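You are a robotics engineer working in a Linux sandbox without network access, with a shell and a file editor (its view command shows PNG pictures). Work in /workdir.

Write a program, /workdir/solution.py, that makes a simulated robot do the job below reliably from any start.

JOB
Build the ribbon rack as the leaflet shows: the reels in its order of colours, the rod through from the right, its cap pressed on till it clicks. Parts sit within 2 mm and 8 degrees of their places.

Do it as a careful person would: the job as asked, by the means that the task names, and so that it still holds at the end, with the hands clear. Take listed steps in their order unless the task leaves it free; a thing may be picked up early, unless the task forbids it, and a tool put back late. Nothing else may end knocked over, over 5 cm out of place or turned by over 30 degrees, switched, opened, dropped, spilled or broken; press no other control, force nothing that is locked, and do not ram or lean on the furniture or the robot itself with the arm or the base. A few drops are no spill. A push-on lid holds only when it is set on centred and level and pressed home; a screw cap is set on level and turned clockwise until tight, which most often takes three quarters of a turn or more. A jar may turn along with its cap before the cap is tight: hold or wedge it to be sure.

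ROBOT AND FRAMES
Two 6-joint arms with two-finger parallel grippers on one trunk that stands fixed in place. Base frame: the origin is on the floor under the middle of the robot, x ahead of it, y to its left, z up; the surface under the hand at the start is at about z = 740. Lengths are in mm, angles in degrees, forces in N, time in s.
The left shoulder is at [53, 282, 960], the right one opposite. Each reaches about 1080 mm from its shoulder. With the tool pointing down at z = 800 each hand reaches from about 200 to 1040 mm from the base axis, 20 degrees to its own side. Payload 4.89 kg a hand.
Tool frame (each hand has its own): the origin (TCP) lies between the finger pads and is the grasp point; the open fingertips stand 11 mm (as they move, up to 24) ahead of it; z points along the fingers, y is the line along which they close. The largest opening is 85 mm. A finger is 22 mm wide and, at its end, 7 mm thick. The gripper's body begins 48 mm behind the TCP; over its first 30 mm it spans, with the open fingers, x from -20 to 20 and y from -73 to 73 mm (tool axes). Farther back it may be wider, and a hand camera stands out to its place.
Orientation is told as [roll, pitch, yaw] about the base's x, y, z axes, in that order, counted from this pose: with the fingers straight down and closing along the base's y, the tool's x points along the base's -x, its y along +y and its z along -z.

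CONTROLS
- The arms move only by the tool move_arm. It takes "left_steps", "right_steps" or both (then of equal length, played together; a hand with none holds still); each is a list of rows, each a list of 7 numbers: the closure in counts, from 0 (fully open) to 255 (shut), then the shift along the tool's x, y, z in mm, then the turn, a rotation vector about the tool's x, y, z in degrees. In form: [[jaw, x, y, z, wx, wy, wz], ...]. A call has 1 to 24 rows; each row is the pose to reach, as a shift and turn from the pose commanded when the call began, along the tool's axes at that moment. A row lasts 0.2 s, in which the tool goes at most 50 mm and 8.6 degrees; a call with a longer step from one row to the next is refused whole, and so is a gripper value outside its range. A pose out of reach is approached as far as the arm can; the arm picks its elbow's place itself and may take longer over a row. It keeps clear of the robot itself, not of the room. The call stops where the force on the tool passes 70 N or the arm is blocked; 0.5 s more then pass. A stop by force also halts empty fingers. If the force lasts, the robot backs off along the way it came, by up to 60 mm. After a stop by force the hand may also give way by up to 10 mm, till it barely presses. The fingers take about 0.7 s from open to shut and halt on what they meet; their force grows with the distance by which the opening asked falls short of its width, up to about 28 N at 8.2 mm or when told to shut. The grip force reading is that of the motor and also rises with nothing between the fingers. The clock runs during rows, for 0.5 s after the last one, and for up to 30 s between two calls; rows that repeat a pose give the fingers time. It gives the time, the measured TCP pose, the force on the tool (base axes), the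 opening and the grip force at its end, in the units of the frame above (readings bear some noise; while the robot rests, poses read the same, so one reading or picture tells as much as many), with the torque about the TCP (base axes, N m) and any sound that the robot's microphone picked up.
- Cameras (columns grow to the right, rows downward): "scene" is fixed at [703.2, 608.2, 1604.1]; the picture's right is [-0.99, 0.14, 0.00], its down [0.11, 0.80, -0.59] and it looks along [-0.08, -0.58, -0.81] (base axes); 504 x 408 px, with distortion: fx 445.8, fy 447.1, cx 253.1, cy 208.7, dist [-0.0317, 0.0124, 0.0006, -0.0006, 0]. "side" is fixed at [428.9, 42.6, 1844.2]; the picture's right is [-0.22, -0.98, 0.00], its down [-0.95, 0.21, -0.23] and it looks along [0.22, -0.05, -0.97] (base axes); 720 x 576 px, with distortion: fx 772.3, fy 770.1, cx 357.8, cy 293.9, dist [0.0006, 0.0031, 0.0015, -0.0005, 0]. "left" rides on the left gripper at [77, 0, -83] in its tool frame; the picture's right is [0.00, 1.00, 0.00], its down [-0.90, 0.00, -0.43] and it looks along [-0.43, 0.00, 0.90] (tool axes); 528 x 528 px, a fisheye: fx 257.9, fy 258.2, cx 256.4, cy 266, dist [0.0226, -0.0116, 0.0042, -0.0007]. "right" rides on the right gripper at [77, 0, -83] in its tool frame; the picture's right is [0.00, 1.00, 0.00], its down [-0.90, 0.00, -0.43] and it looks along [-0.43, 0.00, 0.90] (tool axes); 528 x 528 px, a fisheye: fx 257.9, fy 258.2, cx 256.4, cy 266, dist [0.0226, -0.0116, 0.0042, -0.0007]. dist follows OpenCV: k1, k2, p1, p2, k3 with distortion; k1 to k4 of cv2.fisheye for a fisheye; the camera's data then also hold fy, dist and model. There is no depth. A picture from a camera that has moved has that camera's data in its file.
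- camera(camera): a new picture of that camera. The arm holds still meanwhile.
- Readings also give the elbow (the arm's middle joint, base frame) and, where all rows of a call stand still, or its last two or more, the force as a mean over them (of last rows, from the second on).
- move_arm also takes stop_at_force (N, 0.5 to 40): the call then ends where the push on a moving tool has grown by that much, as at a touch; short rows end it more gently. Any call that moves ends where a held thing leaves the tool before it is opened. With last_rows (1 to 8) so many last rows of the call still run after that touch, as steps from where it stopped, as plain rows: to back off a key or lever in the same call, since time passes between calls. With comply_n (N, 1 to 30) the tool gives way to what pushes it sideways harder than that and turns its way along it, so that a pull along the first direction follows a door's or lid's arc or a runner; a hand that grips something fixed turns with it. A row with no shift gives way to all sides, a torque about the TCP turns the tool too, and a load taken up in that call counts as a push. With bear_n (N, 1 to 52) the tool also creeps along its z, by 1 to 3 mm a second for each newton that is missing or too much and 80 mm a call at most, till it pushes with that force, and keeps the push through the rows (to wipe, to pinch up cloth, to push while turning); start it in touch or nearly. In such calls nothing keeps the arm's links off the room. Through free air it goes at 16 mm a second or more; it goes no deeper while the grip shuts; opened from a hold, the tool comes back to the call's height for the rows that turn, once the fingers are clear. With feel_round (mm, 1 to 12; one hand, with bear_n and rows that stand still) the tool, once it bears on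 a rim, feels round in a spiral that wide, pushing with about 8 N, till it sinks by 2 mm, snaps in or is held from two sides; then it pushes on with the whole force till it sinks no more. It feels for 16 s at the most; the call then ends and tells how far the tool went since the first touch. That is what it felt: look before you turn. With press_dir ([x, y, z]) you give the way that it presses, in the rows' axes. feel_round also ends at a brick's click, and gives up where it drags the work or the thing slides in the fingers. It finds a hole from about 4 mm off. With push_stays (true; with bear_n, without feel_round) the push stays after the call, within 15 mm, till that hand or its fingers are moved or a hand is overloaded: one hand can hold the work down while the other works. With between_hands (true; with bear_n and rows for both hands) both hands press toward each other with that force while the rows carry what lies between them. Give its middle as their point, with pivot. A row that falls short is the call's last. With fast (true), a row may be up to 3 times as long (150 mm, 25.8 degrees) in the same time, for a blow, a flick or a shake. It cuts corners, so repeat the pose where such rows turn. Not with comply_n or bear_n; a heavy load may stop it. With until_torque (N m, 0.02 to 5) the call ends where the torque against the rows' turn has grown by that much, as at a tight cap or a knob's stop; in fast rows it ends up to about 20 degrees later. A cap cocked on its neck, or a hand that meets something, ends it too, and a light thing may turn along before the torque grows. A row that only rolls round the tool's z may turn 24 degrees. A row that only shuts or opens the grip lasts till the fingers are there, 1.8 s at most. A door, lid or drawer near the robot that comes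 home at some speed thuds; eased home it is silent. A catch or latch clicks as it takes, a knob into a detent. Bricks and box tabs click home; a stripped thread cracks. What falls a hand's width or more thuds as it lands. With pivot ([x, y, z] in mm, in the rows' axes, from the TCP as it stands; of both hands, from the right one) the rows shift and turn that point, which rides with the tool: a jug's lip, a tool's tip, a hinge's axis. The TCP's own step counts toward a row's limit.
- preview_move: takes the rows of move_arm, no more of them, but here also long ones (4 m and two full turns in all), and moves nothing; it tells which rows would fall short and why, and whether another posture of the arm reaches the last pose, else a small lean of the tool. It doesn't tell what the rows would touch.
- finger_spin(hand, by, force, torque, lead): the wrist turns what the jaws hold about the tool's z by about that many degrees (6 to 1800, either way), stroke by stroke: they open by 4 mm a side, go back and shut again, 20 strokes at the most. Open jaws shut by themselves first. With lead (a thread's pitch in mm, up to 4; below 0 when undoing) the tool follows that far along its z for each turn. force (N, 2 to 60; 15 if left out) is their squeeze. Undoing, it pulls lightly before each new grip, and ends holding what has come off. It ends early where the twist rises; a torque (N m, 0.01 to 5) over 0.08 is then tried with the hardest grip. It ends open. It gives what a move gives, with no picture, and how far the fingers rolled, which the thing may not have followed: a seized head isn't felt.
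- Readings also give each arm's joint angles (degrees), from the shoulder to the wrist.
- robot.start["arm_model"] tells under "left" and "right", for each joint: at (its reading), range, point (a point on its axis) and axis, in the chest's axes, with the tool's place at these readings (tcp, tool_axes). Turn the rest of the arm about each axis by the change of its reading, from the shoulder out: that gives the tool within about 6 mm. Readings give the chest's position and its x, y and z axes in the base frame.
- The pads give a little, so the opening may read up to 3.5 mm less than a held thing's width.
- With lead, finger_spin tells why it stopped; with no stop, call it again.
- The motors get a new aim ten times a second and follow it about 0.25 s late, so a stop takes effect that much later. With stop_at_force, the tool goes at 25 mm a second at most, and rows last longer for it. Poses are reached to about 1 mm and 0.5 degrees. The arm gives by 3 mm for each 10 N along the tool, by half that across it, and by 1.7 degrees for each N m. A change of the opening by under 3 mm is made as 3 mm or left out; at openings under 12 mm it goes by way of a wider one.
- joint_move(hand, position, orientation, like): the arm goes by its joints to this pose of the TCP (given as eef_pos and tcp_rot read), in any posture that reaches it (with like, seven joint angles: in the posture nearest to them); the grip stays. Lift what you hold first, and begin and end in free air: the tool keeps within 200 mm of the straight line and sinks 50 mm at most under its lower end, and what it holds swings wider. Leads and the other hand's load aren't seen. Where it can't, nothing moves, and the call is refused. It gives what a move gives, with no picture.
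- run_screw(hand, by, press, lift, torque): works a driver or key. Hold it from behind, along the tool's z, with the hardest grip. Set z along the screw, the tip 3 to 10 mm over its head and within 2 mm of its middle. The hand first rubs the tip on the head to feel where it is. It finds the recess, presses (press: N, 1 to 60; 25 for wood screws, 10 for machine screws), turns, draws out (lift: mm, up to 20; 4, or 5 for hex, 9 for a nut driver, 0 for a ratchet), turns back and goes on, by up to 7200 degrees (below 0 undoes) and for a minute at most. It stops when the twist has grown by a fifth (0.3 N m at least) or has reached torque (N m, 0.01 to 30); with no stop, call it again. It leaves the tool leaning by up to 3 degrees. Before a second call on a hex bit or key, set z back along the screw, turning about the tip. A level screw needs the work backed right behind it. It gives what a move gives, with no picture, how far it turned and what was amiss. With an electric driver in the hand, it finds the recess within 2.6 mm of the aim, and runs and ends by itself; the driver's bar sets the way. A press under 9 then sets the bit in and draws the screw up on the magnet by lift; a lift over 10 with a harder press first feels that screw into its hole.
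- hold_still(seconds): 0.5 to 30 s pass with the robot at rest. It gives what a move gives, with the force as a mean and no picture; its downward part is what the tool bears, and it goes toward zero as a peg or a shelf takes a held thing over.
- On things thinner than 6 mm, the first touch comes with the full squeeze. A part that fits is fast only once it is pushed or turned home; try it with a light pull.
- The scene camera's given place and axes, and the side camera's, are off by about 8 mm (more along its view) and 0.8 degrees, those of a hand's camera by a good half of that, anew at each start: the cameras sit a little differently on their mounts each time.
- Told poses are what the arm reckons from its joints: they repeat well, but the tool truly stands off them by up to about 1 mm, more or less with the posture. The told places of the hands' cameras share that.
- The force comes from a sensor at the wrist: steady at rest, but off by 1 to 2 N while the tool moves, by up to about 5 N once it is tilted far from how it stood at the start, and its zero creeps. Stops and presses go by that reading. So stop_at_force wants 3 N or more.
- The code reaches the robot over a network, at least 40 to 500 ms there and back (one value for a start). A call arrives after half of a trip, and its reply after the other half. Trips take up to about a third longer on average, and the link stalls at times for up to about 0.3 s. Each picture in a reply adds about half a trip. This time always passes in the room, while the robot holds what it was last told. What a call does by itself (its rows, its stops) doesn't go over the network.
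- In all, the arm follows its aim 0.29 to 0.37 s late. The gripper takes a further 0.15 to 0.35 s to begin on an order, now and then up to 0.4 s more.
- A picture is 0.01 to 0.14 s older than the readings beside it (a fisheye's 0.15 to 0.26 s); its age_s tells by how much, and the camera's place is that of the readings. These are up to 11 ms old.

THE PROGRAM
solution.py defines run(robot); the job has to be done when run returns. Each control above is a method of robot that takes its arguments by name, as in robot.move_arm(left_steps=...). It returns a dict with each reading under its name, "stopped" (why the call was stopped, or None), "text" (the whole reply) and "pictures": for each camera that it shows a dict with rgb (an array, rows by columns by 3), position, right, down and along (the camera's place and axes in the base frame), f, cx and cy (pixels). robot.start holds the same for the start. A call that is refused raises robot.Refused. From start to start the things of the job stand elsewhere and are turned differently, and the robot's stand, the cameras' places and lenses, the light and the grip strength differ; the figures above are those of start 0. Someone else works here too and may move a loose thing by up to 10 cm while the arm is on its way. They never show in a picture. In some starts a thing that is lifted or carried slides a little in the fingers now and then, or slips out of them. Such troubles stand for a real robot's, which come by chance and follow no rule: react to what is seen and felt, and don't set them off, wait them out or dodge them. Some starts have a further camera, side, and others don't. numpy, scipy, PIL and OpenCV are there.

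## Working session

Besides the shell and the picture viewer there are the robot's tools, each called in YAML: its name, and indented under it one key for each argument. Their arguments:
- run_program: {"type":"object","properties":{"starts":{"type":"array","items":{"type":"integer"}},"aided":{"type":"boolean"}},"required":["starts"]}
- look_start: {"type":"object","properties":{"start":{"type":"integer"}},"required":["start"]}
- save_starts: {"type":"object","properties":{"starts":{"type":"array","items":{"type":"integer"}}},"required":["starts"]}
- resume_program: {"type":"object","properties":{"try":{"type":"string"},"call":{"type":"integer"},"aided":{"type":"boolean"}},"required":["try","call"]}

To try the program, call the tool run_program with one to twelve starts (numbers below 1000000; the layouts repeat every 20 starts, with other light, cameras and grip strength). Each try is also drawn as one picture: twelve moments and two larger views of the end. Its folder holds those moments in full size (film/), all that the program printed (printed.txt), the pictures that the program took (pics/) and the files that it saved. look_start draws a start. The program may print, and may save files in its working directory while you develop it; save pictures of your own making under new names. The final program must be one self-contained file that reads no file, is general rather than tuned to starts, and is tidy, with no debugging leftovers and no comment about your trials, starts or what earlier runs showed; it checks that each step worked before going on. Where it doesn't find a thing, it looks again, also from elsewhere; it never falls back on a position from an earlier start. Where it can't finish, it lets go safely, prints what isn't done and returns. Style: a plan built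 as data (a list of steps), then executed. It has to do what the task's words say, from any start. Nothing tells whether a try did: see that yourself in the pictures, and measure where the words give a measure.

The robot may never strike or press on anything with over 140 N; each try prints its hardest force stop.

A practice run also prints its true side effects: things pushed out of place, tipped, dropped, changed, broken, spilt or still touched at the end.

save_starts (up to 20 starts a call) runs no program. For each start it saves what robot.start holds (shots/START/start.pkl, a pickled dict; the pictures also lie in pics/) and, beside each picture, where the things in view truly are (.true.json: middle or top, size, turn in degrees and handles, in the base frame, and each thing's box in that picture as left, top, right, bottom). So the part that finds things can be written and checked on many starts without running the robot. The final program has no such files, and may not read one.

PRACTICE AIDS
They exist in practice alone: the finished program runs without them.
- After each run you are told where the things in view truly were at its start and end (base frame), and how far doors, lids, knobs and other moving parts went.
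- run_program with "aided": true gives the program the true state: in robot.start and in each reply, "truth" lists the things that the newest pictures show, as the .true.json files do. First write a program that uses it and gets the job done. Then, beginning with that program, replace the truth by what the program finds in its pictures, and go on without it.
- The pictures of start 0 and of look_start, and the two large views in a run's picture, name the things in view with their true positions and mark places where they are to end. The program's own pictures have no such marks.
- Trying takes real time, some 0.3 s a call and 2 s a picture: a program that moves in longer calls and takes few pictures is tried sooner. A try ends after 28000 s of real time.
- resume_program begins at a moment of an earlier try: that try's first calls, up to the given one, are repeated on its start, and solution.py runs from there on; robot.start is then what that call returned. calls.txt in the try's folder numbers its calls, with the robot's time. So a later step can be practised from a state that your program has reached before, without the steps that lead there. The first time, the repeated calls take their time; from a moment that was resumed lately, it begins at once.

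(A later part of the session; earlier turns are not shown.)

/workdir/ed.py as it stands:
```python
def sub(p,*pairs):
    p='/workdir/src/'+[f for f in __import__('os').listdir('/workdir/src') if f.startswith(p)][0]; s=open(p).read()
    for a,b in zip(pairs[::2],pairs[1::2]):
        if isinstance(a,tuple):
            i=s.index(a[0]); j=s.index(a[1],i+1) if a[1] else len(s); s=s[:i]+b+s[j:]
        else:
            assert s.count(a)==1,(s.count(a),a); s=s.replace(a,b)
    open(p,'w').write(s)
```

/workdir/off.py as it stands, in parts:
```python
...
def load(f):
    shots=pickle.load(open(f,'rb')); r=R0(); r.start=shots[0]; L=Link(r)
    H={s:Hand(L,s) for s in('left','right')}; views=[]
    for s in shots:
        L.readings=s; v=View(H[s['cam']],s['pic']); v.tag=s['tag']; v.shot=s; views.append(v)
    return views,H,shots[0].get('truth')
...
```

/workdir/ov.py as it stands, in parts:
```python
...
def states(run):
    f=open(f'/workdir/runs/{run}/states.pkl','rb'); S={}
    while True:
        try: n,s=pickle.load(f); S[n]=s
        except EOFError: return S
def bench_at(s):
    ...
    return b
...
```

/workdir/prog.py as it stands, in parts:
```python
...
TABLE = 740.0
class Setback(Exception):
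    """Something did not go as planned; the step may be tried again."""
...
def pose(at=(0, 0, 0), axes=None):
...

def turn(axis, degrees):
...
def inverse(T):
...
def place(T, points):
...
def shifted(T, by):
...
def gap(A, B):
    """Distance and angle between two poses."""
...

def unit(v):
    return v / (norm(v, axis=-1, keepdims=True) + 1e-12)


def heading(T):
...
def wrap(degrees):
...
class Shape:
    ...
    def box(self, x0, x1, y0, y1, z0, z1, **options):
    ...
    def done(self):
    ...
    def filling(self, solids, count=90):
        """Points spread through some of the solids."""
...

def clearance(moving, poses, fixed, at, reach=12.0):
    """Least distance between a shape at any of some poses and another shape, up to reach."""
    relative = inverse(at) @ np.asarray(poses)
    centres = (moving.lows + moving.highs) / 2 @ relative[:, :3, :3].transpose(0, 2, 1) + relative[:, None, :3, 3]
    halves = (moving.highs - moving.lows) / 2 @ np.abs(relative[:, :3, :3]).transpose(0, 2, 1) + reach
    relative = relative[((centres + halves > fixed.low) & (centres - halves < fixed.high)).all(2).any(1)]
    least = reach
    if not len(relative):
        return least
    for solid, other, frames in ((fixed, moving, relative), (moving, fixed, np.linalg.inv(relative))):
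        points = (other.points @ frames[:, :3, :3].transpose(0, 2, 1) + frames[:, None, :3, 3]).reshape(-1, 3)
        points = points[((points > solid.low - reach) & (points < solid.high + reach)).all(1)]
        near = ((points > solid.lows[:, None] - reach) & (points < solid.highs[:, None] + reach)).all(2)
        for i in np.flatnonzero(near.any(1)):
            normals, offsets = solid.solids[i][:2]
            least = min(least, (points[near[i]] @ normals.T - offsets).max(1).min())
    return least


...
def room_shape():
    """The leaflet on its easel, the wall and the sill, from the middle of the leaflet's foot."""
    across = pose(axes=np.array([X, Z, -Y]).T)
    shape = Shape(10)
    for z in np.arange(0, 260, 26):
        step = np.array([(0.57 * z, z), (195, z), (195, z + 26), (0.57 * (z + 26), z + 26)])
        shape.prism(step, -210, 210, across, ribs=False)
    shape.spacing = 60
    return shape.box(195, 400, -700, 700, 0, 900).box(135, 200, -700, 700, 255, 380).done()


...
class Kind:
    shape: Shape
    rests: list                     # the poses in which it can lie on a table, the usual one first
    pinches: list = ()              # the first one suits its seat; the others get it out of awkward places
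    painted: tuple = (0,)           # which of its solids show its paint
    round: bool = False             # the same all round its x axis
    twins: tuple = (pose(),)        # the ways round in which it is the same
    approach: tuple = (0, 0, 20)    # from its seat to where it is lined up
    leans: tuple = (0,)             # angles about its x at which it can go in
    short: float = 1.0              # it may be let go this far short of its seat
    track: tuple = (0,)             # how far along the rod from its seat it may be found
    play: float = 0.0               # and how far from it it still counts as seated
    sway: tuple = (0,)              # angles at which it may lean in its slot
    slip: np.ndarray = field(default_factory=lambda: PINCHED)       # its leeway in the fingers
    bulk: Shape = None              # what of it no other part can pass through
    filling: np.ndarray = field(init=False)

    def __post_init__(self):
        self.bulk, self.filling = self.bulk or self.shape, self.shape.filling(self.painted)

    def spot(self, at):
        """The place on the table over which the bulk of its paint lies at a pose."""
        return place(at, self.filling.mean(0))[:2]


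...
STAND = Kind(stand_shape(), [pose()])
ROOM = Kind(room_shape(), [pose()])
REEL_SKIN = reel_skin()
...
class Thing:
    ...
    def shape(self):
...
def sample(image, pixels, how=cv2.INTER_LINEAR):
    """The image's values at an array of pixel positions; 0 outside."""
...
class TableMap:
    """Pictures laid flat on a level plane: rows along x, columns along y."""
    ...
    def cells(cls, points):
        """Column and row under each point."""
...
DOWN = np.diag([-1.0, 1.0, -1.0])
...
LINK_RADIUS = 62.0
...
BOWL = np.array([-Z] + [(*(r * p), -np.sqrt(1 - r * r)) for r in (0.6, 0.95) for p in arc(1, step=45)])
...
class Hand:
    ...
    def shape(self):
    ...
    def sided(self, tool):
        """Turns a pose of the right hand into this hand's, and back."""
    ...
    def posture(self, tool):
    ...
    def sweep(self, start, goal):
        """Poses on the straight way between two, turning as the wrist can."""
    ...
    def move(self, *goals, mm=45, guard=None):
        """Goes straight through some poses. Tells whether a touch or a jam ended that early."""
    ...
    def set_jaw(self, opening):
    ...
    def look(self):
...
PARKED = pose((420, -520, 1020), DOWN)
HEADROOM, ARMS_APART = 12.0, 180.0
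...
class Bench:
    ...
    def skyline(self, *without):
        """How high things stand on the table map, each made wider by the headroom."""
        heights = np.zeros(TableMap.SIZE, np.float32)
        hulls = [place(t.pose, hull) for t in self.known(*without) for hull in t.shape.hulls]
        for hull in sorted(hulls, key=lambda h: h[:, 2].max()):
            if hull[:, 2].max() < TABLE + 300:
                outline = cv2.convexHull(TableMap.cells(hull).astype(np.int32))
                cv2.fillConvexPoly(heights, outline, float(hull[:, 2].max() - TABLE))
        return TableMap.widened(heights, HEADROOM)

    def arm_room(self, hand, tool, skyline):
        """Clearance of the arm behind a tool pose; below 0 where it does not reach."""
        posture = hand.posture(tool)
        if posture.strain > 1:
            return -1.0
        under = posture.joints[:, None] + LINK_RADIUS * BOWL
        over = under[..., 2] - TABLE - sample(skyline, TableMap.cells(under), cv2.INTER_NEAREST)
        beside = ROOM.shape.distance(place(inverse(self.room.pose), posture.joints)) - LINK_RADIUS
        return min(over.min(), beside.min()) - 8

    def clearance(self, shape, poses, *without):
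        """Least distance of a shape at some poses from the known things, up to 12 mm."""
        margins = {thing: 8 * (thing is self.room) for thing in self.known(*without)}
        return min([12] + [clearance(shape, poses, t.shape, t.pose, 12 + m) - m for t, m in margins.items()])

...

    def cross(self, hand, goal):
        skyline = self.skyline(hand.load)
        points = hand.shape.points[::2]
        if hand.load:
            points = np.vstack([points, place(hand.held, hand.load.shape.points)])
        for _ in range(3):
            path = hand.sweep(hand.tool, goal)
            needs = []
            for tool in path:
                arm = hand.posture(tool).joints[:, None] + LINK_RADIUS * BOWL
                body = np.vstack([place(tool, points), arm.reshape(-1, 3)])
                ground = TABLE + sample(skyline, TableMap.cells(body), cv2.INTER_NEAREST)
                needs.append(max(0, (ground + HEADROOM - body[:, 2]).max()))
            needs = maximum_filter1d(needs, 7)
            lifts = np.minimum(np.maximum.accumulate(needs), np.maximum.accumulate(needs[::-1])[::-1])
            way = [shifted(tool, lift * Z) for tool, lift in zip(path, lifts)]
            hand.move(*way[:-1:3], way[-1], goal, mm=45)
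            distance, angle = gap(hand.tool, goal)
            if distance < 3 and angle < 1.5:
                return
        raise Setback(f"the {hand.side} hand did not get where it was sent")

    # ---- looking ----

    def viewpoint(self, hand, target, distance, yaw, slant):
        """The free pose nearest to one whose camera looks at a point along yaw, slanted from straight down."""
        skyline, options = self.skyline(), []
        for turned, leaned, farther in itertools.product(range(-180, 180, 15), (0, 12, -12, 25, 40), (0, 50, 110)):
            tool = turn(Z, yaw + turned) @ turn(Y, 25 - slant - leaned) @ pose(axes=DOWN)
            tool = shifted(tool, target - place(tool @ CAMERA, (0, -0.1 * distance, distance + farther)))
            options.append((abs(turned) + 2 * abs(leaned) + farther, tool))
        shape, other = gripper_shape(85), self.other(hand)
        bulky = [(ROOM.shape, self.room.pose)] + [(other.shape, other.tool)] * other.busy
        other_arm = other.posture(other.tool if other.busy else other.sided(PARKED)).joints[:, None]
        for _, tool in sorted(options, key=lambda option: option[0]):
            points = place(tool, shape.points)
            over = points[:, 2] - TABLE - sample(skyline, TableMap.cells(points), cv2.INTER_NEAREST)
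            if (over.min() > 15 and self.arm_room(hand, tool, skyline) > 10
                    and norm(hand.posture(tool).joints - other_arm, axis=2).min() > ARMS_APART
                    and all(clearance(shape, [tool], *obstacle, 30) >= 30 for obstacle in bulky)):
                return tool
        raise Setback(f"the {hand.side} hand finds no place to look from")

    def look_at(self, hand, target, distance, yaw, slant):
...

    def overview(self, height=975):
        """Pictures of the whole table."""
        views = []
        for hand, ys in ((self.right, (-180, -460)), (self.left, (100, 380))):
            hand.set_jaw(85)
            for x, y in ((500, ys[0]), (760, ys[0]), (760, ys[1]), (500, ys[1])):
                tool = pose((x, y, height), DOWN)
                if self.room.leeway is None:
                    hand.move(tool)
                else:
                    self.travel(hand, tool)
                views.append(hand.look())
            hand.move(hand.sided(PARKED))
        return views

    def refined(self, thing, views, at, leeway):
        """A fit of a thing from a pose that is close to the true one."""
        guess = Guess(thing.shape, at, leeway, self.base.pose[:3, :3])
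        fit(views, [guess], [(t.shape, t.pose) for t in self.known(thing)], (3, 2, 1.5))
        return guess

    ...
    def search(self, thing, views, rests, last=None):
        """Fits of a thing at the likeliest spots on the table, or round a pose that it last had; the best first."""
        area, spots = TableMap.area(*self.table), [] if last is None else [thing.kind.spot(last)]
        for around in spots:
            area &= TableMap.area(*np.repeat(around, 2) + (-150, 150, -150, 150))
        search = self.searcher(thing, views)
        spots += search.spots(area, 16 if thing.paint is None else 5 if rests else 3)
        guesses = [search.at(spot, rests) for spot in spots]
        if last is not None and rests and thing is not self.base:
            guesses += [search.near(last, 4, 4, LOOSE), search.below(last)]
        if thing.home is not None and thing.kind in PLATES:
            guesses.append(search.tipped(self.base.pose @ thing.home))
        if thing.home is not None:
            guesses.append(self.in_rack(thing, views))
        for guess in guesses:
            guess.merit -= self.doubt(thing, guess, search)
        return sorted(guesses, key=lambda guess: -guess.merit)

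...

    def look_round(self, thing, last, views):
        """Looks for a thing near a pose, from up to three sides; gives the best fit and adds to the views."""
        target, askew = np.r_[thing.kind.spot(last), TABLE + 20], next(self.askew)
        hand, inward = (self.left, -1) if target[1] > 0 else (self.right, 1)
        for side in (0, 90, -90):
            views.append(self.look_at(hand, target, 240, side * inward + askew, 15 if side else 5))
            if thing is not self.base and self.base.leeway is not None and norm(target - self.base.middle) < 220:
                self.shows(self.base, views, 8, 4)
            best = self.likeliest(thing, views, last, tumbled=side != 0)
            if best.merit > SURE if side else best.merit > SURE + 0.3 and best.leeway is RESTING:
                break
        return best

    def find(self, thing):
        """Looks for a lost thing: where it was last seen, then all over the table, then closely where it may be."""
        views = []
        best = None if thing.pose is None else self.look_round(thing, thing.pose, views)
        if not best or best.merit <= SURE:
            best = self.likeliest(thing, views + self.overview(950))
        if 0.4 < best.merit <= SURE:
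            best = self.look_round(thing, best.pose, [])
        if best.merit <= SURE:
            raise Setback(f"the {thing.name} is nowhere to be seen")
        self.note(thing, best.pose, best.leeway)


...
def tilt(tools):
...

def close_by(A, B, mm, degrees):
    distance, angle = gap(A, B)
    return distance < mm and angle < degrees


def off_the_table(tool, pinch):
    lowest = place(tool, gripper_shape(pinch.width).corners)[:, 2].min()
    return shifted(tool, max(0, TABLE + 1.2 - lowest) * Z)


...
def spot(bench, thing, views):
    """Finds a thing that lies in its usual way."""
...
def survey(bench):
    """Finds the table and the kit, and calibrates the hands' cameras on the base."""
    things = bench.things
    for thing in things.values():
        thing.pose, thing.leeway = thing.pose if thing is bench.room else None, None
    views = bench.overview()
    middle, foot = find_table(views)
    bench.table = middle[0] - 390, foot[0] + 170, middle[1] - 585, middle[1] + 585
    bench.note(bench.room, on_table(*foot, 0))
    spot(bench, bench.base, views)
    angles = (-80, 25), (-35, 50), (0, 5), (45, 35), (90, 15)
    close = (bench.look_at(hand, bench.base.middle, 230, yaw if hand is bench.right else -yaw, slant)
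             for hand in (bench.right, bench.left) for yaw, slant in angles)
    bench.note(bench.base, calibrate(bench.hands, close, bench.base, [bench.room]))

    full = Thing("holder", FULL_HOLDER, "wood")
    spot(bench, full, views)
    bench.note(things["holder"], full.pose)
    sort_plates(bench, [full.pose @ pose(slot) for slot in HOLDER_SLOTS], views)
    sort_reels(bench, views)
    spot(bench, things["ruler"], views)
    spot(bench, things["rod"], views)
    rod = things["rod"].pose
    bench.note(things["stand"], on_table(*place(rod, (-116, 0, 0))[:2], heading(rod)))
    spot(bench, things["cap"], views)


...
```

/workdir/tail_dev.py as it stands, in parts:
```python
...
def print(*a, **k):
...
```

```bash
cd /workdir && export OMP_NUM_THREADS=1 OPENBLAS_NUM_THREADS=1 && cp -r src src_035 && python3 - <<'E'
from ed import sub
sub('20', '''    """The leaflet on its easel, the wall and the sill, from the middle of the leaflet's foot."""''',
 '''    """The leaflet on its easel, the wall, the sill and the work places next door, from the leaflet's foot."""''',
'''    return shape.box(195, 400, -700, 700, 0, 900).box(135, 200, -700, 700, 255, 380).done()''',
'''    for y0, y1 in ((-1100, -625), (625, 1100)):
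        shape.box(0, 195, y0, y1, 0, 420).box(-600, 0, y0 + 70 * (y0 > 0), y1 - 70 * (y0 < 0), 0, 80)
    return shape.box(195, 400, -1100, 1100, 0, 900).box(135, 200, -1100, 1100, 255, 380).done()''')
sub('50', ('''        beside = ROOM.shape.distance(place(inverse(self.room.pose), posture.joints))''', '''    def clearance('''),
'''        return min(over.min(), self.off_the_room(posture.joints) - LINK_RADIUS) - 8

    def off_the_room(self, points):
        return ROOM.shape.distance(place(inverse(self.room.pose), points)).min()

''',
('''    def cross(self, hand, goal):''', '''    # ---- looking ----'''),
'''    def way_through(self, hand, *stops):
        """The way through some poses, lifted over the things on the table, and whether it keeps clear of the room."""
        skyline, points = self.skyline(hand.load), hand.shape.points[::2]
        if hand.load:
            points = np.vstack([points, place(hand.held, hand.load.shape.points)])
        path, needs = np.vstack([hand.sweep(*leg) for leg in zip(stops, stops[1:])]), []
        for tool in path:
            body = np.vstack([place(tool, points), *(hand.posture(tool).joints[:, None] + LINK_RADIUS * BOWL)])
            ground = TABLE + sample(skyline, TableMap.cells(body), cv2.INTER_NEAREST)
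            needs.append(max(0, (ground + HEADROOM - body[:, 2]).max()))
        needs = maximum_filter1d(needs, 7)
        lifts = np.minimum(np.maximum.accumulate(needs), np.maximum.accumulate(needs[::-1])[::-1])
        way = [shifted(tool, lift * Z) for tool, lift in zip(path, lifts)]
        way = [*way[:-1:3], way[-1], stops[-1]]
        room = min(min(self.off_the_room(place(tool, points)),
                       self.off_the_room(hand.posture(tool).joints) - LINK_RADIUS) for tool in way)
        return way, room > 6

    def inward(self, tool):
        """The nearest pose over the open table, where the hand has room to turn."""
        x0, x1, y0, y1 = self.table
        return pose(np.clip(tool[:3, 3], (x0, y0 + 170, TABLE), (x1 - 330, y1 - 170, np.inf)), tool[:3, :3])

    def cross(self, hand, goal):
        """Goes to a pose: straight, else round by the open table; slowly and guarded where that is tight too."""
        for _ in range(3):
            way, clear = self.way_through(hand, hand.tool, goal)
            if not clear:
                way, clear = self.way_through(hand, hand.tool, self.inward(hand.tool), self.inward(goal), goal)
            if hand.move(*way, guard=None if clear else 15):
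                break
            if close_by(hand.tool, goal, 3, 1.5):
                return
        raise Setback(f"the {hand.side} hand did not get where it was sent")

''')
sub('70', ('''def close_by(''', '''def off_the_table('''), '')
sub('10', '''def unit(v):''', '''def close_by(A, B, mm, degrees):
    distance, angle = gap(A, B)
    return distance < mm and angle < degrees


def unit(v):''')
E
cat build.py; python3 build.py && cat > t_way.py <<'E'
from ov import *
import collections
C=collections.Counter()
for run in sys.argv[1:]:
    run=glob.glob(f'/workdir/runs/{run}*')[0].split('/')[-1]; S=states(run); ns=sorted(S); t0=time.process_time()
    for n,m in zip(ns,ns[1:]):
        a,b=bench_at(S[n]),bench_at(S[m])
        if a.room.leeway is None: continue
        for h,g in zip(a.hands,b.hands):
            if gap(h.tool,g.tool)[0]>70 or gap(h.tool,g.tool)[1]>15:
                way,clear=a.way_through(h,h.tool,g.tool); k='clear'
                if not clear:
                    way,c2=a.way_through(h,h.tool,a.inward(h.tool),a.inward(g.tool),g.tool); k='round' if c2 else 'tight'
                    print(run,m,h.side,k,h.tool[:3,3]-a.room.pose[:3,3],g.tool[:3,3]-a.room.pose[:3,3],h.load and h.load.name, f'{max(h.posture(w).strain for w in way):.2f}')
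                C[k]+=1
    print(run,C,time.process_time()-t0)
E
python3 t_way.py 035_start135 032_start131 032_start133 032_start136 032_start139 031_start206
```

```text
import glob,sys
s=''.join(open(f).read() for f in sorted(glob.glob('/workdir/src/*.py')))
open('/workdir/prog.py','w').write(s)
if len(sys.argv)>1:
    open('/workdir/solution.py','w').write(s if sys.argv[1]=='final' else s+'\n\n'+open(sys.argv[1]).read())
035_start135 326 right tight [-472.01 -416.26  280.28] [  44.39 -601.46  154.88] None 0.93
035_start135 333 right tight [  78.09 -591.76  139.88] [  88.69 -586.46  103.08] None 0.95
035_start135 334 right tight [  88.69 -586.46  103.08] [  93.49 -583.96   85.28] None 0.96
035_start135 339 right tight [  94.19 -584.66   35.48] [-269.51  -39.06  127.78] blue reel 0.96
035_start135 Counter({'clear': 16, 'tight': 4}) 0.6395850120000002
032_start131 Counter({'clear': 201, 'tight': 4}) 4.3809021679999995
032_start133 Counter({'clear': 366, 'tight': 4}) 3.870381387
032_start136 Counter({'clear': 506, 'tight': 4}) 3.056272579
032_start139 Counter({'clear': 641, 'tight': 4}) 2.8835262879999988
031_start206 Counter({'clear': 745, 'tight': 4}) 2.146813890999999
```

```bash
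cd /workdir && python3 build.py tail_dev.py && cat cfg.json
```

```text
{"138": {"resume": {"try": "032_start138", "call": 495}, "until": "ruler"}, "131": {"resume": {"try": "032_start131", "call": 406}, "until": "cap"}, "135": {"resume": {"try": "032_start135", "call": 300}, "until": "blue reel"}}
```

resume_program:
  try: "032_start135"
  call: 300

```text
start 135: the program ran to its end; ended at 1630 s after 328 calls; force stops 0; side effects: none; picture: runs/036_start135/film.png
truly, at the start (base frame, mm): rack base middle [619.0, -107.0, 758.0], turned -107.0 degrees; end cheek middle [795.0, 245.0, 784.0], turned -91.0 degrees; divider middle [706.0, 293.0, 778.0], turned -91.0 degrees; divider middle [705.0, 247.0, 778.0], turned -91.0 degrees; divider middle [704.0, 155.0, 778.0], turned -91.0 degrees; divider middle [796.0, 291.0, 778.0], turned -91.0 degrees; divider middle [795.0, 199.0, 778.0], turned -91.0 degrees; divider middle [794.0, 153.0, 778.0], turned -91.0 degrees; end cheek middle [705.0, 201.0, 784.0], turned -91.0 degrees; ribbon reel middle [662.0, -402.0, 751.0], turned 4.0 degrees; ribbon reel middle [818.0, -305.0, 751.0], turned 89.0 degrees; ribbon reel middle [564.0, -536.0, 751.0], turned 36.0 degrees; ribbon reel middle [833.0, -211.0, 751.0], turned -158.0 degrees; ribbon reel middle [830.0, -554.0, 751.0], turned 173.0 degrees; ribbon reel middle [781.0, -433.0, 751.0], turned -124.0 degrees; ribbon reel middle [529.0, -385.0, 751.0], turned -52.0 degrees
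truly, at the end (base frame, mm): rack base middle [619.0, -108.0, 758.0], turned -107.0 degrees; end cheek middle [598.0, -220.0, 787.0], turned -107.0 degrees; divider middle [609.0, -187.0, 781.0], turned -107.0 degrees; divider middle [627.0, -127.0, 781.0], turned -107.0 degrees; divider middle [645.0, -66.0, 781.0], turned -107.0 degrees; divider middle [617.0, -158.0, 781.0], turned -107.0 degrees; divider middle [636.0, -96.0, 781.0], turned -107.0 degrees; divider middle [655.0, -35.0, 781.0], turned -107.0 degrees; end cheek middle [664.0, -3.0, 787.0], turned -107.0 degrees; ribbon reel middle [659.0, -20.0, 790.0], turned -17.0 degrees; ribbon reel middle [650.0, -50.0, 790.0], turned -17.0 degrees; ribbon reel middle [641.0, -81.0, 789.0], turned -17.0 degrees; ribbon reel middle [632.0, -110.0, 789.0], turned 163.0 degrees; ribbon reel middle [988.0, -688.0, 767.0], turned 118.0 degrees; ribbon reel middle [781.0, -433.0, 751.0], turned -124.0 degrees; ribbon reel middle [529.0, -385.0, 751.0], turned -52.0 degrees
blue reel: the blue reel is nowhere to be seen
blue reel: the blue reel is nowhere to be seen
blue reel: the blue reel is nowhere to be seen
blue reel: the blue reel is nowhere to be seen
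blue reel: the blue reel is nowhere to be seen
blue reel: the blue reel is nowhere to be seen
blue reel: the blue reel is nowhere to be seen
blue reel: the blue reel is nowhere to be seen
blue reel: the blue reel is nowhere to be seen
blue reel: the blue reel is nowhere to be seen
blue reel: the blue reel is nowhere to be seen
blue reel: the blue reel is nowhere to be seen
not done: blue reel
```

```bash
cd /workdir && grep -v in_rack runs/036_start135/log.txt | head -50 | cut -c1-170; sed -n '/^class Search/,$p' src/30_vision.py
```

```text
[300 0s] STEP blue reel cpu 0
[302 782s]   sight base m1.66 q0.84 n708 moved[-0.   0.1  0.2] 0.1deg cpu0.3 
[302 782s]   search blue reel 1 views rests -24.76[ 623. -142.  790.] -24.98[ 611. -140.  863.] -26.86[ 612. -175.  767.]
[304 788s]   sight base m1.64 q0.81 n1378 moved[-0.  -0.4  0.1] 0.2deg cpu0.6 
[304 788s]   search blue reel 2 views rests -10.78[ 633. -110.  792.] -24.66[ 623. -141.  790.] -24.95[ 620. -136.  864.]
[304 788s]   search blue reel 2 views free -24.66[ 623. -141.  790.] -26.78[ 619. -140.  788.]
[307 800s]   sight base m1.66 q0.82 n2117 moved[-0.1 -0.1  0.2] 0.1deg cpu0.9 
[307 800s]   search blue reel 3 views rests -24.61[ 623. -141.  790.] -25.02[ 621. -135.  858.] -27.06[ 611. -175.  767.]
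[307 800s]   search blue reel 3 views free -24.61[ 623. -141.  790.] -24.94[ 568. -139.  787.]
[325 838s]   search blue reel 11 views rests -0.35[1014.  346.  767.] -1.01[1016.  464.  767.] -2.47[1041.  348.  751.]
[325 838s]   search blue reel 11 views free -3.68[1031.  293.  775.] -5.97[1005.  434.  795.] -6.57[1003.  453.  796.]
[325 838s]   find blue reel False 
[325 838s] PRINT blue reel: the blue reel is nowhere to be seen
[329 852s]   sight base m1.60 q0.84 n608 moved[-0.3  0.2 -0.1] 0.1deg cpu0.3 
[329 852s]   search blue reel 1 views rests -24.34[ 623. -142.  790.] -24.84[ 610. -141.  864.] -26.98[ 618. -157.  764.]
[331 858s]   sight base m1.61 q0.82 n1202 moved[ 0.  -0.4  0.1] 0.2deg cpu0.6 
[331 858s]   search blue reel 2 views rests -10.74[ 633. -110.  792.] -24.64[ 628. -135.  865.] -25.00[ 623. -141.  790.]
[331 858s]   search blue reel 2 views free -25.00[ 623. -141.  790.] -27.30[ 621. -138.  783.]
[334 870s]   sight base m1.64 q0.83 n1937 moved[-0.  -0.   0.1] 0.1deg cpu0.9 
[334 870s]   search blue reel 3 views rests -10.81[ 633. -110.  790.] -24.41[ 623. -141.  790.] -24.93[ 622. -146.  858.]
[334 870s]   search blue reel 3 views free -24.41[ 623. -141.  790.] -24.91[ 610. -173.  787.]
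[352 907s]   search blue reel 11 views rests -0.36[1014.  454.  767.] -0.42[1014.  345.  767.] -2.44[1013. -486.  767.]
[352 907s]   search blue reel 11 views free -3.58[1008.  434.  791.] -3.58[1013.  436.  787.] -4.57[1045.  335.  765.]
[352 907s]   find blue reel False 
[352 907s] PRINT blue reel: the blue reel is nowhere to be seen
[356 921s]   sight base m1.64 q0.82 n699 moved[-0.1 -0.2  0.3] 0.0deg cpu0.4 
[356 921s]   search blue reel 1 views rests -24.30[ 623. -142.  790.] -24.85[ 631. -140.  859.] -26.49[ 619. -158.  766.]
[358 928s]   sight base m1.63 q0.81 n1359 moved[-0.1 -0.   0. ] 0.2deg cpu0.8 
[358 928s]   search blue reel 2 views rests -10.83[ 632. -111.  790.] -24.67[ 627. -139.  864.] -24.70[ 622. -145.  790.]
[358 928s]   search blue reel 2 views free -24.70[ 622. -145.  790.] -26.85[ 596. -152.  771.]
[361 941s]   sight base m1.67 q0.82 n2130 moved[ 0.1 -0.1  0.1] 0.1deg cpu1.1 
[361 941s]   search blue reel 3 views rests -24.54[ 623. -142.  790.] -25.17[ 623. -143.  863.] -26.71[ 601. -154.  767.]
[361 941s]   search blue reel 3 views free -24.54[ 623. -142.  790.] -26.87[ 610. -178.  774.]
[380 982s]   search blue reel 11 views rests -0.40[1040.  349.  751.] -2.44[1012. -484.  767.] -2.48[1042.  349.  751.]
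[380 982s]   search blue reel 11 views free -3.62[1030.  437.  775.] -6.46[1030.  311.  777.] -7.39[1013.  315.  790.]
[380 982s]   find blue reel False 
[380 982s] PRINT blue reel: the blue reel is nowhere to be seen
[384 998s]   sight base m1.66 q0.82 n690 moved[-0.2 -0.2  0.1] 0.1deg cpu0.4 
[384 998s]   search blue reel 1 views rests -24.56[ 623. -140.  790.] -24.91[ 610. -140.  863.] -27.46[ 620. -155.  767.]
[386 1004s]   sight base m1.64 q0.80 n1356 moved[-0.  -0.1  0. ] 0.2deg cpu0.7 
[386 1004s]   search blue reel 2 views rests -10.83[ 633. -110.  792.] -24.56[ 623. -140.  790.] -24.82[ 619. -137.  868.]
[386 1004s]   search blue reel 2 views free -24.56[ 623. -140.  790.] -25.07[ 611. -172.  787.]
[389 1017s]   sight base m1.65 q0.81 n2089 moved[ 0.  -0.2  0.1] 0.1deg cpu1.1 
[389 1017s]   search blue reel 3 views rests -24.49[ 623. -140.  790.] -24.99[ 611. -173.  788.] -25.30[ 624. -142.  864.]
[389 1017s]   search blue reel 3 views free -24.49[ 623. -140.  790.] -25.03[ 611. -173.  788.]
[407 1057s]   search blue reel 11 views rests -0.36[1013.  395.  767.] -0.41[1013.  267.  767.] -1.32[1042.  294.  751.]
[407 1057s]   search blue reel 11 views free -3.16[1010.  435.  789.] -3.60[998. 452. 799.] -3.63[1023.  284.  780.]
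[407 1057s]   find blue reel False 
[407 1057s] PRINT blue reel: the blue reel is nowhere to be seen
[411 1071s]   sight base m1.61 q0.83 n598 moved[-0.2 -0.1 -0.1] 0.1deg cpu0.4 
class Search:
    """Looks for one thing in some views, where the known things don't explain them."""

    def __init__(self, thing, views, known):
        self.kind, self.views = thing.kind, views
        self.others = [(t.shape, t.pose) for t in known]
        self.chance = np.random.default_rng(1)
        self.evidence, self.novel = [], []
        for view in views:
            taken = np.zeros(view.open.shape, bool)
            lines = np.ones(view.open.shape, np.float32)
            for other in known:
                taken |= view.cover(other.shape, other.pose, 2)
                index = other.shape.outline(place(inverse(other.pose), view.eye))
                for pixel in view.project(place(other.pose, other.shape.points[index])):
                    cv2.circle(lines, tuple(int(round(c)) for c in pixel), 3, 0.35, -1)
            foreign = 1 - view.likeness("table")
            painted = view.likeness(thing.paint) if thing.paint else foreign
            suits = np.where(taken, 0.5 * painted - 0.3, 1.4 * foreign + 0.6 * painted - 1) * view.open
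            self.evidence.append(cv2.GaussianBlur(suits, (0, 0), 1.5))
            self.novel.append(lines[..., None])
        stride = len(self.kind.shape.points) // 700 + 1
        self.some = self.chance.permutation(len(self.kind.shape.points))[::stride]

    def spots(self, area, count):
        """The likeliest places within an area of the table map."""
        filling = self.kind.filling
        size = np.sort(np.ptp(filling, axis=0))
        height = min(place(rest, filling)[:, 2].mean() for rest in self.kind.rests)
        votes = TableMap.of(self.views, [np.maximum(e, 0) for e in self.evidence], height)
        votes = TableMap.mean(votes * area, size[1], size[1])
        return TableMap.peaks(votes, count, max(size[1], 30), 0.06)

    def score(self, poses, blur, chosen):
        """How well each of some poses suits the colours and edges of the chosen views."""
        edges = {v: self.views[v].edge_field(blur) * self.novel[v] for v in chosen}
        return np.concatenate([self.agreement(poses[i:i + 100], edges) for i in range(0, len(poses), 100)])

    def agreement(self, poses, fields):
        shape, some = self.kind.shape, self.some
        axes, origins = poses[:, :3, :3], poses[:, :3, 3]
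        total, seen = np.zeros(len(poses)), np.zeros(len(poses))
        for v, edge_field in fields.items():
            view = self.views[v]
            pixels = view.project(self.kind.filling @ axes.transpose(0, 2, 1) + origins[:, None])
            seen += sample(view.open, pixels).mean(1)
            total += 0.5 * sample(self.evidence[v], pixels).mean(1)
            eyes = np.einsum("nij,ni->nj", axes, view.eye - origins)
            f1, f2 = (eyes @ n[some].T - np.sum(n[some] * shape.points[some], 1) for n in (shape.n1, shape.n2))
            owner, index = np.nonzero(np.where(shape.sharp[some], np.maximum(f1, f2) > 15, f1 * f2 < 0))
            points = np.einsum("nij,nj->ni", axes[owner], shape.points[some[index]]) + origins[owner]
            pixels = view.project(points)
            ahead = points + np.einsum("nij,nj->ni", axes[owner], shape.tangents[some[index]])
            dx, dy = unit(view.project(ahead) - pixels).T
            edges = sample(edge_field, pixels)
            alike = edges[:, 0] * (dy * dy - dx * dx) - edges[:, 1] * 2 * dx * dy
            total += np.bincount(owner, alike, len(poses)) / (np.bincount(owner, None, len(poses)) + 5)
        return total / np.maximum(seen, 0.8 * len(fields))

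    def colour_errors(self, at):
        """How far a reel's deepest tones are from each ribbon's, leaving out what is hidden or badly exposed."""
        tones = [np.full((1, 3), 0.01)]
        for view in (self.views[v] for v in self.best_views(at[:3, 3], 3)):
            points = place(at, REEL_SKIN)
            for shape, where in [(REEL.shape, at)] + self.others:
                back = inverse(where)
                points = points[~shape.hides(place(back, points), place(back, view.eye))]
            seen, rgb, clear, table = (sample(image, view.project(points))
                                       for image in (view.tones, view.rgb, view.open, view.likeness("table")))
            tones.append(seen[(rgb.max(1) < 245) & (seen[:, 2] > -1.5) & (clear > 0.9) & (table < 0.5)])
        tones = np.vstack(tones)
        depths = hue_of(tones)[1]
        hue, depth = hue_of(np.median(tones[depths >= np.percentile(depths, 60)], 0))
        return {colour: np.hypot(wrap(hue - own[0]), 35 * np.log(depth / own[1])) for colour, own in RIBBONS.items()}

    def jitter(self, poses, mm, degrees, leeway, axes=np.eye(3)):
        """Poses shifted and turned at random, along those axes that have leeway."""
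        shift, spin = (self.chance.normal(0, size, (len(poses), 3)) * (free > 2) @ axes.T
                       for size, free in ((mm, leeway[:3]), (degrees, leeway[3:])))
        centre = self.kind.filling.mean(0)
        out = poses.copy()
        out[:, :3, :3] = Rotation.from_rotvec(spin, degrees=True).as_matrix() @ poses[:, :3, :3]
        out[:, :3, 3] += shift + (poses[:, :3, :3] - out[:, :3, :3]) @ centre
        return out

    def best_views(self, point, count):
        ring = point + np.c_[arc(30, step=45), np.zeros(8)]
        merit = [sample(v.open, v.project(ring)).mean() ** 2 / norm(v.eye - point) for v in self.views]
        return [v for v in np.argsort(merit)[::-1][:count] if merit[v] >= 0.5 * max(merit)]

    def at(self, spot, rests):
        """The best fit near a spot: in one of the rests, or in any pose if there are none."""
        centre = self.kind.filling.mean(0)
        spread = np.ptp(self.kind.filling, axis=0).max() / 7 + 2
        chosen = self.best_views(np.r_[spot, TABLE + 20], 3)
        if rests:
            seeds = [on_table(*spot, yaw) @ shifted(rest, -place(rest, centre) * (1, 1, 0))
                     for rest in rests for yaw in range(0, 360, 3)]
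            return self.climb(self.jitter(np.array(seeds * 6), spread, 2, RESTING), chosen, spread, 8, 20, RESTING)
        seeds = np.tile(pose(np.r_[spot, TABLE + 40] - centre), (5000, 1, 1))
        return self.climb(self.jitter(seeds, np.array([spread, spread, 22]), 300, LOOSE), chosen, spread, 20, 20, LOOSE)

    def near(self, at, mm, degrees, leeway, axes=np.eye(3)):
        """The best fit close to a pose."""
        seeds = self.jitter(np.tile(at, (500, 1, 1)), mm, min(degrees, 200 / self.kind.shape.radius), leeway, axes)
        guess = self.climb(seeds, range(len(self.views)), mm / 2, 4, 4, leeway, axes, at)
        guess.pose = rolled_like(guess.pose, at) if self.kind.round else guess.pose
        return guess

    def below(self, at):
        """The best fit of a thing that has dropped from a pose without tumbling."""
        height = place(at, self.kind.shape.corners)[:, 2].min() - TABLE
        seeds = np.array([shifted(at, (up - height) * Z) for up in self.chance.uniform(0, 45, 1500)])
        chosen = self.best_views(np.r_[at[:2, 3], TABLE + 20], 3)
        return self.climb(self.jitter(seeds, np.array([10, 10, 0]), 8, LOOSE), chosen, 6, 8, 8, LOOSE)

    def tipped(self, seat):
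        """The best fit of a plate that has tipped over within the plane of its slot."""
        seeds = self.jitter(np.tile(seat, (2000, 1, 1)), 12, 300, SLOTTED, seat[:3, :3])
        guess = self.climb(seeds, self.best_views(seat[:3, 3], 3), 5, 10, 8, SLOTTED, seat[:3, :3])
        return replace(guess, leeway=LOOSE)

    def climb(self, seeds, chosen, spread, count, apart, leeway, axes=np.eye(3), expected=None):
        """Improves the best few of some poses by trial, then by fitting."""
        shape = self.kind.shape
        scores = self.score(seeds, 3, chosen)
        climbers, marks = [], shape.middle + np.array([[0, 0, 0], [40, 0, 0], [0, 0, 40 * (not self.kind.round)]])
        for seed in seeds[np.argsort(-scores)]:
            if all(norm(place(seed, marks) - place(c, marks), axis=1).max() > apart for c in climbers):
                climbers.append(seed)
            if len(climbers) == count:
                break
        climbers = np.array(climbers)
        for mm in np.geomspace(spread, 0.5, int(np.log(2 * spread) * np.sum(leeway > 2) / 1.5) + 2):
            trials = self.jitter(np.repeat(climbers, 30, 0), mm, np.degrees(mm / shape.radius), leeway, axes)
            trials[::30] = climbers
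            scores = self.score(trials, 3 if mm > 2 else 1, chosen).reshape(-1, 30)
            climbers = trials.reshape(-1, 30, 4, 4)[np.arange(len(climbers)), scores.argmax(1)]
        starts = [*climbers[np.argsort(-scores.max(1))[:3]]] + ([] if expected is None else [expected])
        guesses = [Guess(shape, start, leeway, axes) for start in starts]
        for guess in guesses:
            fit([self.views[v] for v in chosen], [guess], self.others, (4, 3, 2, 1.5))
            guess.merit = self.score(guess.pose[None], 1, chosen)[0] + guess.quality
        return max(guesses, key=lambda g: g.merit - (0 if expected is None else gap(g.pose, expected)[0] / 60))


def calibrate(hands, views, base, known):
    """Fits the cameras' mountings and the hands' offsets to views of the base; gives the base's pose."""
    corners, sightings = BASE.shape.corners[::5], []
    for view in views:
        guess = Search(base, [view], known).near(base.pose, 5, 1, LOOSE)
        if guess.quality > 0.55:
            sightings.append((view.camera, view.project(place(guess.pose, corners))))
    if any(sum(camera.hand is hand for camera, _ in sightings) < 3 for hand in hands):
        raise Setback("the base does not show well enough to calibrate the cameras")
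    leeway = np.r_[20, 20, 5, np.tile([5, 5, 5, 0.5, 0.5, 0.5, 0.6, 0.6, 0.6], len(hands))]

    def adopt(values):
        for hand, own in zip(hands, values[3:].reshape(-1, 9)):
            hand.mount, hand.offset = nudged(pose(), own[:6]), own[6:]
        return on_table(*(base.pose[:2, 3] + values[:2]), heading(base.pose) + values[2])

    def misfit(values):
        points = place(adopt(values), corners)
        errors = [(camera.project(points) - pixels).ravel() / np.sqrt(len(corners) / 8) for camera, pixels in sightings]
        return np.concatenate(errors + [0.4 * values / leeway])

    result = least_squares(misfit, np.zeros(len(leeway)), loss="soft_l1", f_scale=0.4)
    return adopt(result.x)


def find_table(views):
    """Middle of the table top, and middle of the leaflet's foot."""
    blue = TableMap.of(views, [2 * v.likeness("table") - 1 for v in views], 0)
    paper = TableMap.of(views, [2 * v.likeness("paper") - 1 for v in views], 0)
    middle, = TableMap.peaks(TableMap.mean(blue, 800, 1200), 1, 0)
    strip = TableMap.mean(paper - blue, 20, 420)
    rise = np.roll(strip, -5, 0) - np.roll(strip, 5, 0)
    foot, = TableMap.peaks(rise * TableMap.area(middle[0], middle[0] + 330, middle[1] - 300, middle[1] + 300), 1, 0)
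    return middle, foot
```

```bash
cd /workdir && export OMP_NUM_THREADS=1 OPENBLAS_NUM_THREADS=1 && python3 - <<'E'
from ed import sub
sub('20', '''    """The leaflet on its easel, the wall, the sill and the work places next door, from the leaflet's foot."""''',
 '''    """The leaflet on its easel, the wall and the sill, from the middle of the leaflet's foot."""''',
'''    for y0, y1 in ((-1100, -625), (625, 1100)):
        shape.box(0, 195, y0, y1, 0, 420).box(-600, 0, y0 + 70 * (y0 > 0), y1 - 70 * (y0 < 0), 0, 80)
    return shape.box(195, 400, -1100, 1100, 0, 900).box(135, 200, -1100, 1100, 255, 380).done()
''','''    return shape.box(195, 400, -1100, 1100, 0, 900).box(135, 200, -1100, 1100, 255, 380).done()


def room_zone():
    """The room, and the space that the leaflets and kits on the neighbouring tables may take up."""
    shape = room_shape()
    for side in (1, -1):
        shape.box(0, 195, *sorted((625 * side, 1100 * side)), 0, 420)
        shape.box(-600, 0, *sorted((700 * side, 1100 * side)), 0, 80)
    return shape.done()
''',
'''    filling: np.ndarray = field(init=False)

    def __post_init__(self):
        self.bulk, self.filling = self.bulk or self.shape, self.shape.filling(self.painted)
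''','''    zone: Shape = None              # what the hands keep out of
    filling: np.ndarray = field(init=False)

    def __post_init__(self):
        self.bulk, self.zone = self.bulk or self.shape, self.zone or self.shape
        self.filling = self.shape.filling(self.painted)
''',
'ROOM = Kind(room_shape(), [pose()])','ROOM = Kind(room_shape(), [pose()], zone=room_zone())')
sub('50','for hull in t.shape.hulls]','for hull in t.kind.zone.hulls]',
'ROOM.shape.distance','ROOM.zone.distance',
'clearance(shape, poses, t.shape, t.pose, 12 + m)','clearance(shape, poses, t.kind.zone, t.pose, 12 + m)',
'[(ROOM.shape, self.room.pose)]','[(ROOM.zone, self.room.pose)]',
('''    def overview(self, height=975):''','''    def refined('''),
'''    def overview(self):
        """Pictures from high up, before anything is known of the table."""
        views = []
        for hand, (inner, outer) in ((self.right, (-180, -460)), (self.left, (100, 380))):
            hand.set_jaw(85)
            for x, y in ((500, inner), (760, inner), (760, outer), (500, outer)):
                hand.move(pose((x, y, 975), DOWN))
                views.append(hand.look())
            hand.move(hand.sided(PARKED))
        return views

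    def scan(self, askew):
        """Pictures of the whole table top, out to its corners."""
        x0, x1, y0, y1 = self.table
        columns = (self.right, y0 + 440), (self.right, y0 + 140), (self.left, y1 - 440), (self.left, y1 - 140)
        return [self.look_at(hand, (x, y, TABLE), 300, askew, 12) for hand, y in columns for x in (x0 + 190, x1 - 180)]

''',
'16 if thing.paint is None else 5 if rests else 3','16 if thing.paint is None else 6 if rests else 3',
'def look_round(self, thing, last, views):','def look_round(self, thing, last, views, askew):',
'''        target, askew = np.r_[thing.kind.spot(last), TABLE + 20], next(self.askew)
''','''        target = np.r_[thing.kind.spot(last), TABLE + 20]
''',
'''        views = []
        best = None if thing.pose is None else self.look_round(thing, thing.pose, views)
''','''        views, askew = [], next(self.askew)
        best = None if thing.pose is None else self.look_round(thing, thing.pose, views, askew)
''',
'views + self.overview(950))','views + self.scan(askew))',
'self.look_round(thing, best.pose, [])','self.look_round(thing, best.pose, [], askew)')
sub('80','''        thing.pose, thing.leeway = thing.pose if thing is bench.room else None, None
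''','''        thing.pose = thing.leeway = None
''')
E
python3 build.py && cat > t_scan.py <<'E'
from ov import *
# are there viewpoints for the table-wide scan in logged worlds?
for run in sys.argv[1:]:
    run=glob.glob(f'/workdir/runs/{run}*')[0].split('/')[-1]; S=states(run); ns=sorted(S); b=bench_at(S[ns[len(ns)//2]])
    for h in b.hands: h.load=None; h.backing=False
    x0,x1,y0,y1=b.table; out=[]
    for askew in (0,30,-30):
        for hand,y in ((b.right,y0+440),(b.right,y0+140),(b.left,y1-440),(b.left,y1-140)):
            for x in (x0+190,x1-180):
                try:
                    t=b.viewpoint(hand,np.array((x,y,TABLE)),300,askew,12); out.append(f'{wrap(heading(t)+180-askew):.0f}/{tilt(t):.0f}/{t[2,3]:.0f}')
                except Setback: out.append('NONE')
        out.append('\n   ')
    print(run,np.array(b.table),'\n   ',*out)
E
python3 t_scan.py 032_start135 032_start131 032_start139 031_start206 031_start207 032_start132
```

```text
032_start135 [ 290. 1062. -689.  481.] 
    0/13/941 0/1/941 0/13/941 0/1/941 0/13/941 0/12/931 0/13/941 0/1/941 
    0/13/941 0/1/941 0/13/941 0/1/941 0/13/941 0/12/931 0/13/941 0/1/941 
    0/13/941 0/1/941 0/13/941 0/1/941 0/13/941 0/12/931 0/13/941 0/1/941 
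   
032_start131 [ 244. 1006. -631.  539.] 
    0/13/941 0/1/941 0/13/941 0/1/941 0/13/941 0/1/941 0/13/941 0/1/941 
    0/13/941 15/13/941 0/13/941 15/13/941 0/13/941 15/13/941 0/13/941 0/1/941 
    0/13/941 -15/13/941 0/13/941 -15/13/941 0/13/941 0/1/941 0/13/941 -15/13/941 
   
032_start139 [ 290. 1060. -679.  491.] 
    0/13/941 0/1/941 0/13/941 0/1/941 0/13/941 0/12/931 0/13/941 0/1/941 
    0/13/941 0/1/941 0/13/941 15/13/941 0/13/941 0/12/931 0/13/941 0/1/941 
    0/13/941 0/1/941 0/13/941 0/1/941 0/13/941 0/12/931 0/13/941 0/1/941 
   
031_start206 [ 292. 1062. -587.  583.] 
    0/13/941 0/1/941 0/13/941 0/1/941 0/13/941 0/1/941 0/13/941 0/1/941 
    0/13/941 0/1/941 0/13/941 0/1/941 0/13/941 0/1/941 0/13/941 0/1/941 
    0/13/941 0/1/941 0/13/941 0/1/941 0/13/941 0/1/941 0/13/941 0/1/941 
   
031_start207 [ 288. 1062. -581.  589.] 
    0/13/941 0/1/941 0/13/941 0/1/941 0/13/941 0/1/941 0/13/941 0/1/941 
    0/13/941 0/1/941 0/13/941 0/1/941 0/13/941 0/1/941 0/13/941 0/1/941 
    0/13/941 0/1/941 0/13/941 0/1/941 0/13/941 0/1/941 0/13/941 0/1/941 
   
032_start132 [ 340. 1106. -587.  583.] 
    0/13/941 0/12/931 0/13/941 0/1/941 0/13/941 0/12/931 0/13/941 0/1/941 
    0/13/941 0/12/931 0/13/941 0/1/941 0/13/941 0/12/931 0/13/941 0/1/941 
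    0/13/941 0/12/931 0/13/941 0/1/941 0/13/941 0/12/931 0/13/941 0/1/941 
   
```

```bash
cd /workdir && python3 build.py tail_dev.py
```

```text
(no output)
```

resume_program:
  try: "032_start135"
  call: 300

```text
start 135: the program ran to its end; ended at 950 s after 54 calls; force stops 0; side effects: none; picture: runs/037_start135/film.png
truly, at the start (base frame, mm): rack base middle [619.0, -107.0, 758.0], turned -107.0 degrees; end cheek middle [795.0, 245.0, 784.0], turned -91.0 degrees; divider middle [706.0, 293.0, 778.0], turned -91.0 degrees; divider middle [705.0, 247.0, 778.0], turned -91.0 degrees; divider middle [704.0, 155.0, 778.0], turned -91.0 degrees; divider middle [796.0, 291.0, 778.0], turned -91.0 degrees; divider middle [795.0, 199.0, 778.0], turned -91.0 degrees; divider middle [794.0, 153.0, 778.0], turned -91.0 degrees; end cheek middle [705.0, 201.0, 784.0], turned -91.0 degrees; ribbon reel middle [662.0, -402.0, 751.0], turned 4.0 degrees; ribbon reel middle [818.0, -305.0, 751.0], turned 89.0 degrees; ribbon reel middle [564.0, -536.0, 751.0], turned 36.0 degrees; ribbon reel middle [833.0, -211.0, 751.0], turned -158.0 degrees; ribbon reel middle [830.0, -554.0, 751.0], turned 173.0 degrees; ribbon reel middle [781.0, -433.0, 751.0], turned -124.0 degrees; ribbon reel middle [529.0, -385.0, 751.0], turned -52.0 degrees
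truly, at the end (base frame, mm): rack base middle [619.0, -108.0, 758.0], turned -107.0 degrees; end cheek middle [598.0, -220.0, 787.0], turned -107.0 degrees; divider middle [609.0, -187.0, 781.0], turned -107.0 degrees; divider middle [627.0, -127.0, 781.0], turned -107.0 degrees; divider middle [645.0, -66.0, 781.0], turned -107.0 degrees; divider middle [617.0, -158.0, 781.0], turned -107.0 degrees; end cheek middle [664.0, -3.0, 787.0], turned -107.0 degrees; ribbon reel middle [659.0, -20.0, 790.0], turned -17.0 degrees; ribbon reel middle [650.0, -50.0, 790.0], turned -17.0 degrees; ribbon reel middle [641.0, -81.0, 789.0], turned -17.0 degrees; ribbon reel middle [632.0, -110.0, 789.0], turned 163.0 degrees; ribbon reel middle [622.0, -141.0, 790.0], turned -17.0 degrees; ribbon reel middle [781.0, -433.0, 751.0], turned -124.0 degrees; ribbon reel middle [529.0, -385.0, 751.0], turned -52.0 degrees; rack rod middle [768.0, -81.0, 760.0], turned -179.0 degrees; measuring bar middle [552.0, 95.0, 745.0], turned -12.0 degrees
the rack is built
```

```bash
cd /workdir && grep -v in_rack runs/037_start135/log.txt | sed -n '9,70p' | cut -c1-170
```

```text
[307 801s]   search blue reel 3 views free -24.43[ 623. -142.  790.] -24.47[ 574. -160.  817.]
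[324 842s]   search blue reel 11 views rests 1.23[ 979. -675.  767.] -2.82[1029. -577.  767.] -3.06[1017.  409.  767.]
[324 842s]   search blue reel 11 views free -1.91[ 990. -705.  758.] -5.57[1005.  325.  814.] -5.73[997. 294. 820.]
[324 842s]   find blue reel True 
[324 842s]   grip blue reel w54+18 right c2.9 t30/4 s0
[327 860s]   sight blue reel m1.77 q0.76 n78 moved[  9.3 -14.6   0.3] 6.1deg cpu0.1 
[327 860s]   grip blue reel w54+18 None
[327 860s]   grip blue reel w54+18 None
[327 860s]   grip blue reel w22+18 right c1.8 t23/7 s0
[329 895s]   sight blue reel m2.24 q0.97 n68 moved[-0.2  1.   0.8] 0.1deg cpu0.1 
[331 899s]   sight blue reel m1.83 q0.79 n52 moved[ 0.1 -0.2  0.3] 0.3deg cpu0.1 
[332 901s]   fingers right 0 -> 22.0
[335 908s]   held blue reel m1.73 q0.98 n43 moved[-0.3  0.5  0. ] 0.2deg cpu0.1  w 22.0
[337 913s]   fingers right 28 -> 27.6
[339 915s]   sight blue reel m2.14 q1.00 n70 moved[ 2.6 -1.1  0.6] 0.3deg cpu0.1 
[339 915s]   grip blue reel w54+18 right c0.7 t4/4 s0
[341 921s]   sight blue reel m1.94 q0.85 n87 moved[-0.3 -0.7  0. ] 0.0deg cpu0.1 
[343 925s]   sight blue reel m1.98 q0.92 n90 moved[-0.1  0.2  0.2] 0.1deg cpu0.1 
[344 928s]   fingers right 0 -> 53.6
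[346 931s]   held blue reel m1.26 q0.92 n80 moved[-0.5 -0.1  0.1] 0.1deg cpu0.1  w 53.6
[346 931s]   sight base m1.14 q0.77 n377 moved[-0.3 -0.  -0.2] 0.2deg cpu0.3 
[349 940s]   fingers right 60 -> 60.4
[351 942s]   sight base m1.43 q0.77 n502 moved[-0.2 -0.3  0.1] 0.2deg cpu0.3 
[354 950s] PRINT the rack is built
[354 950s] END cpu 164 rss 282
```

```bash
cd /workdir && echo '{"drops":{"cheek":[1,18],"divider":[1,18],"reel":[1,26],"rod":[1,22],"cap":[1,45],"ruler":[1,18]}}' > cfg.json && python3 build.py tail_dev.py
```

```text
(no output)
```

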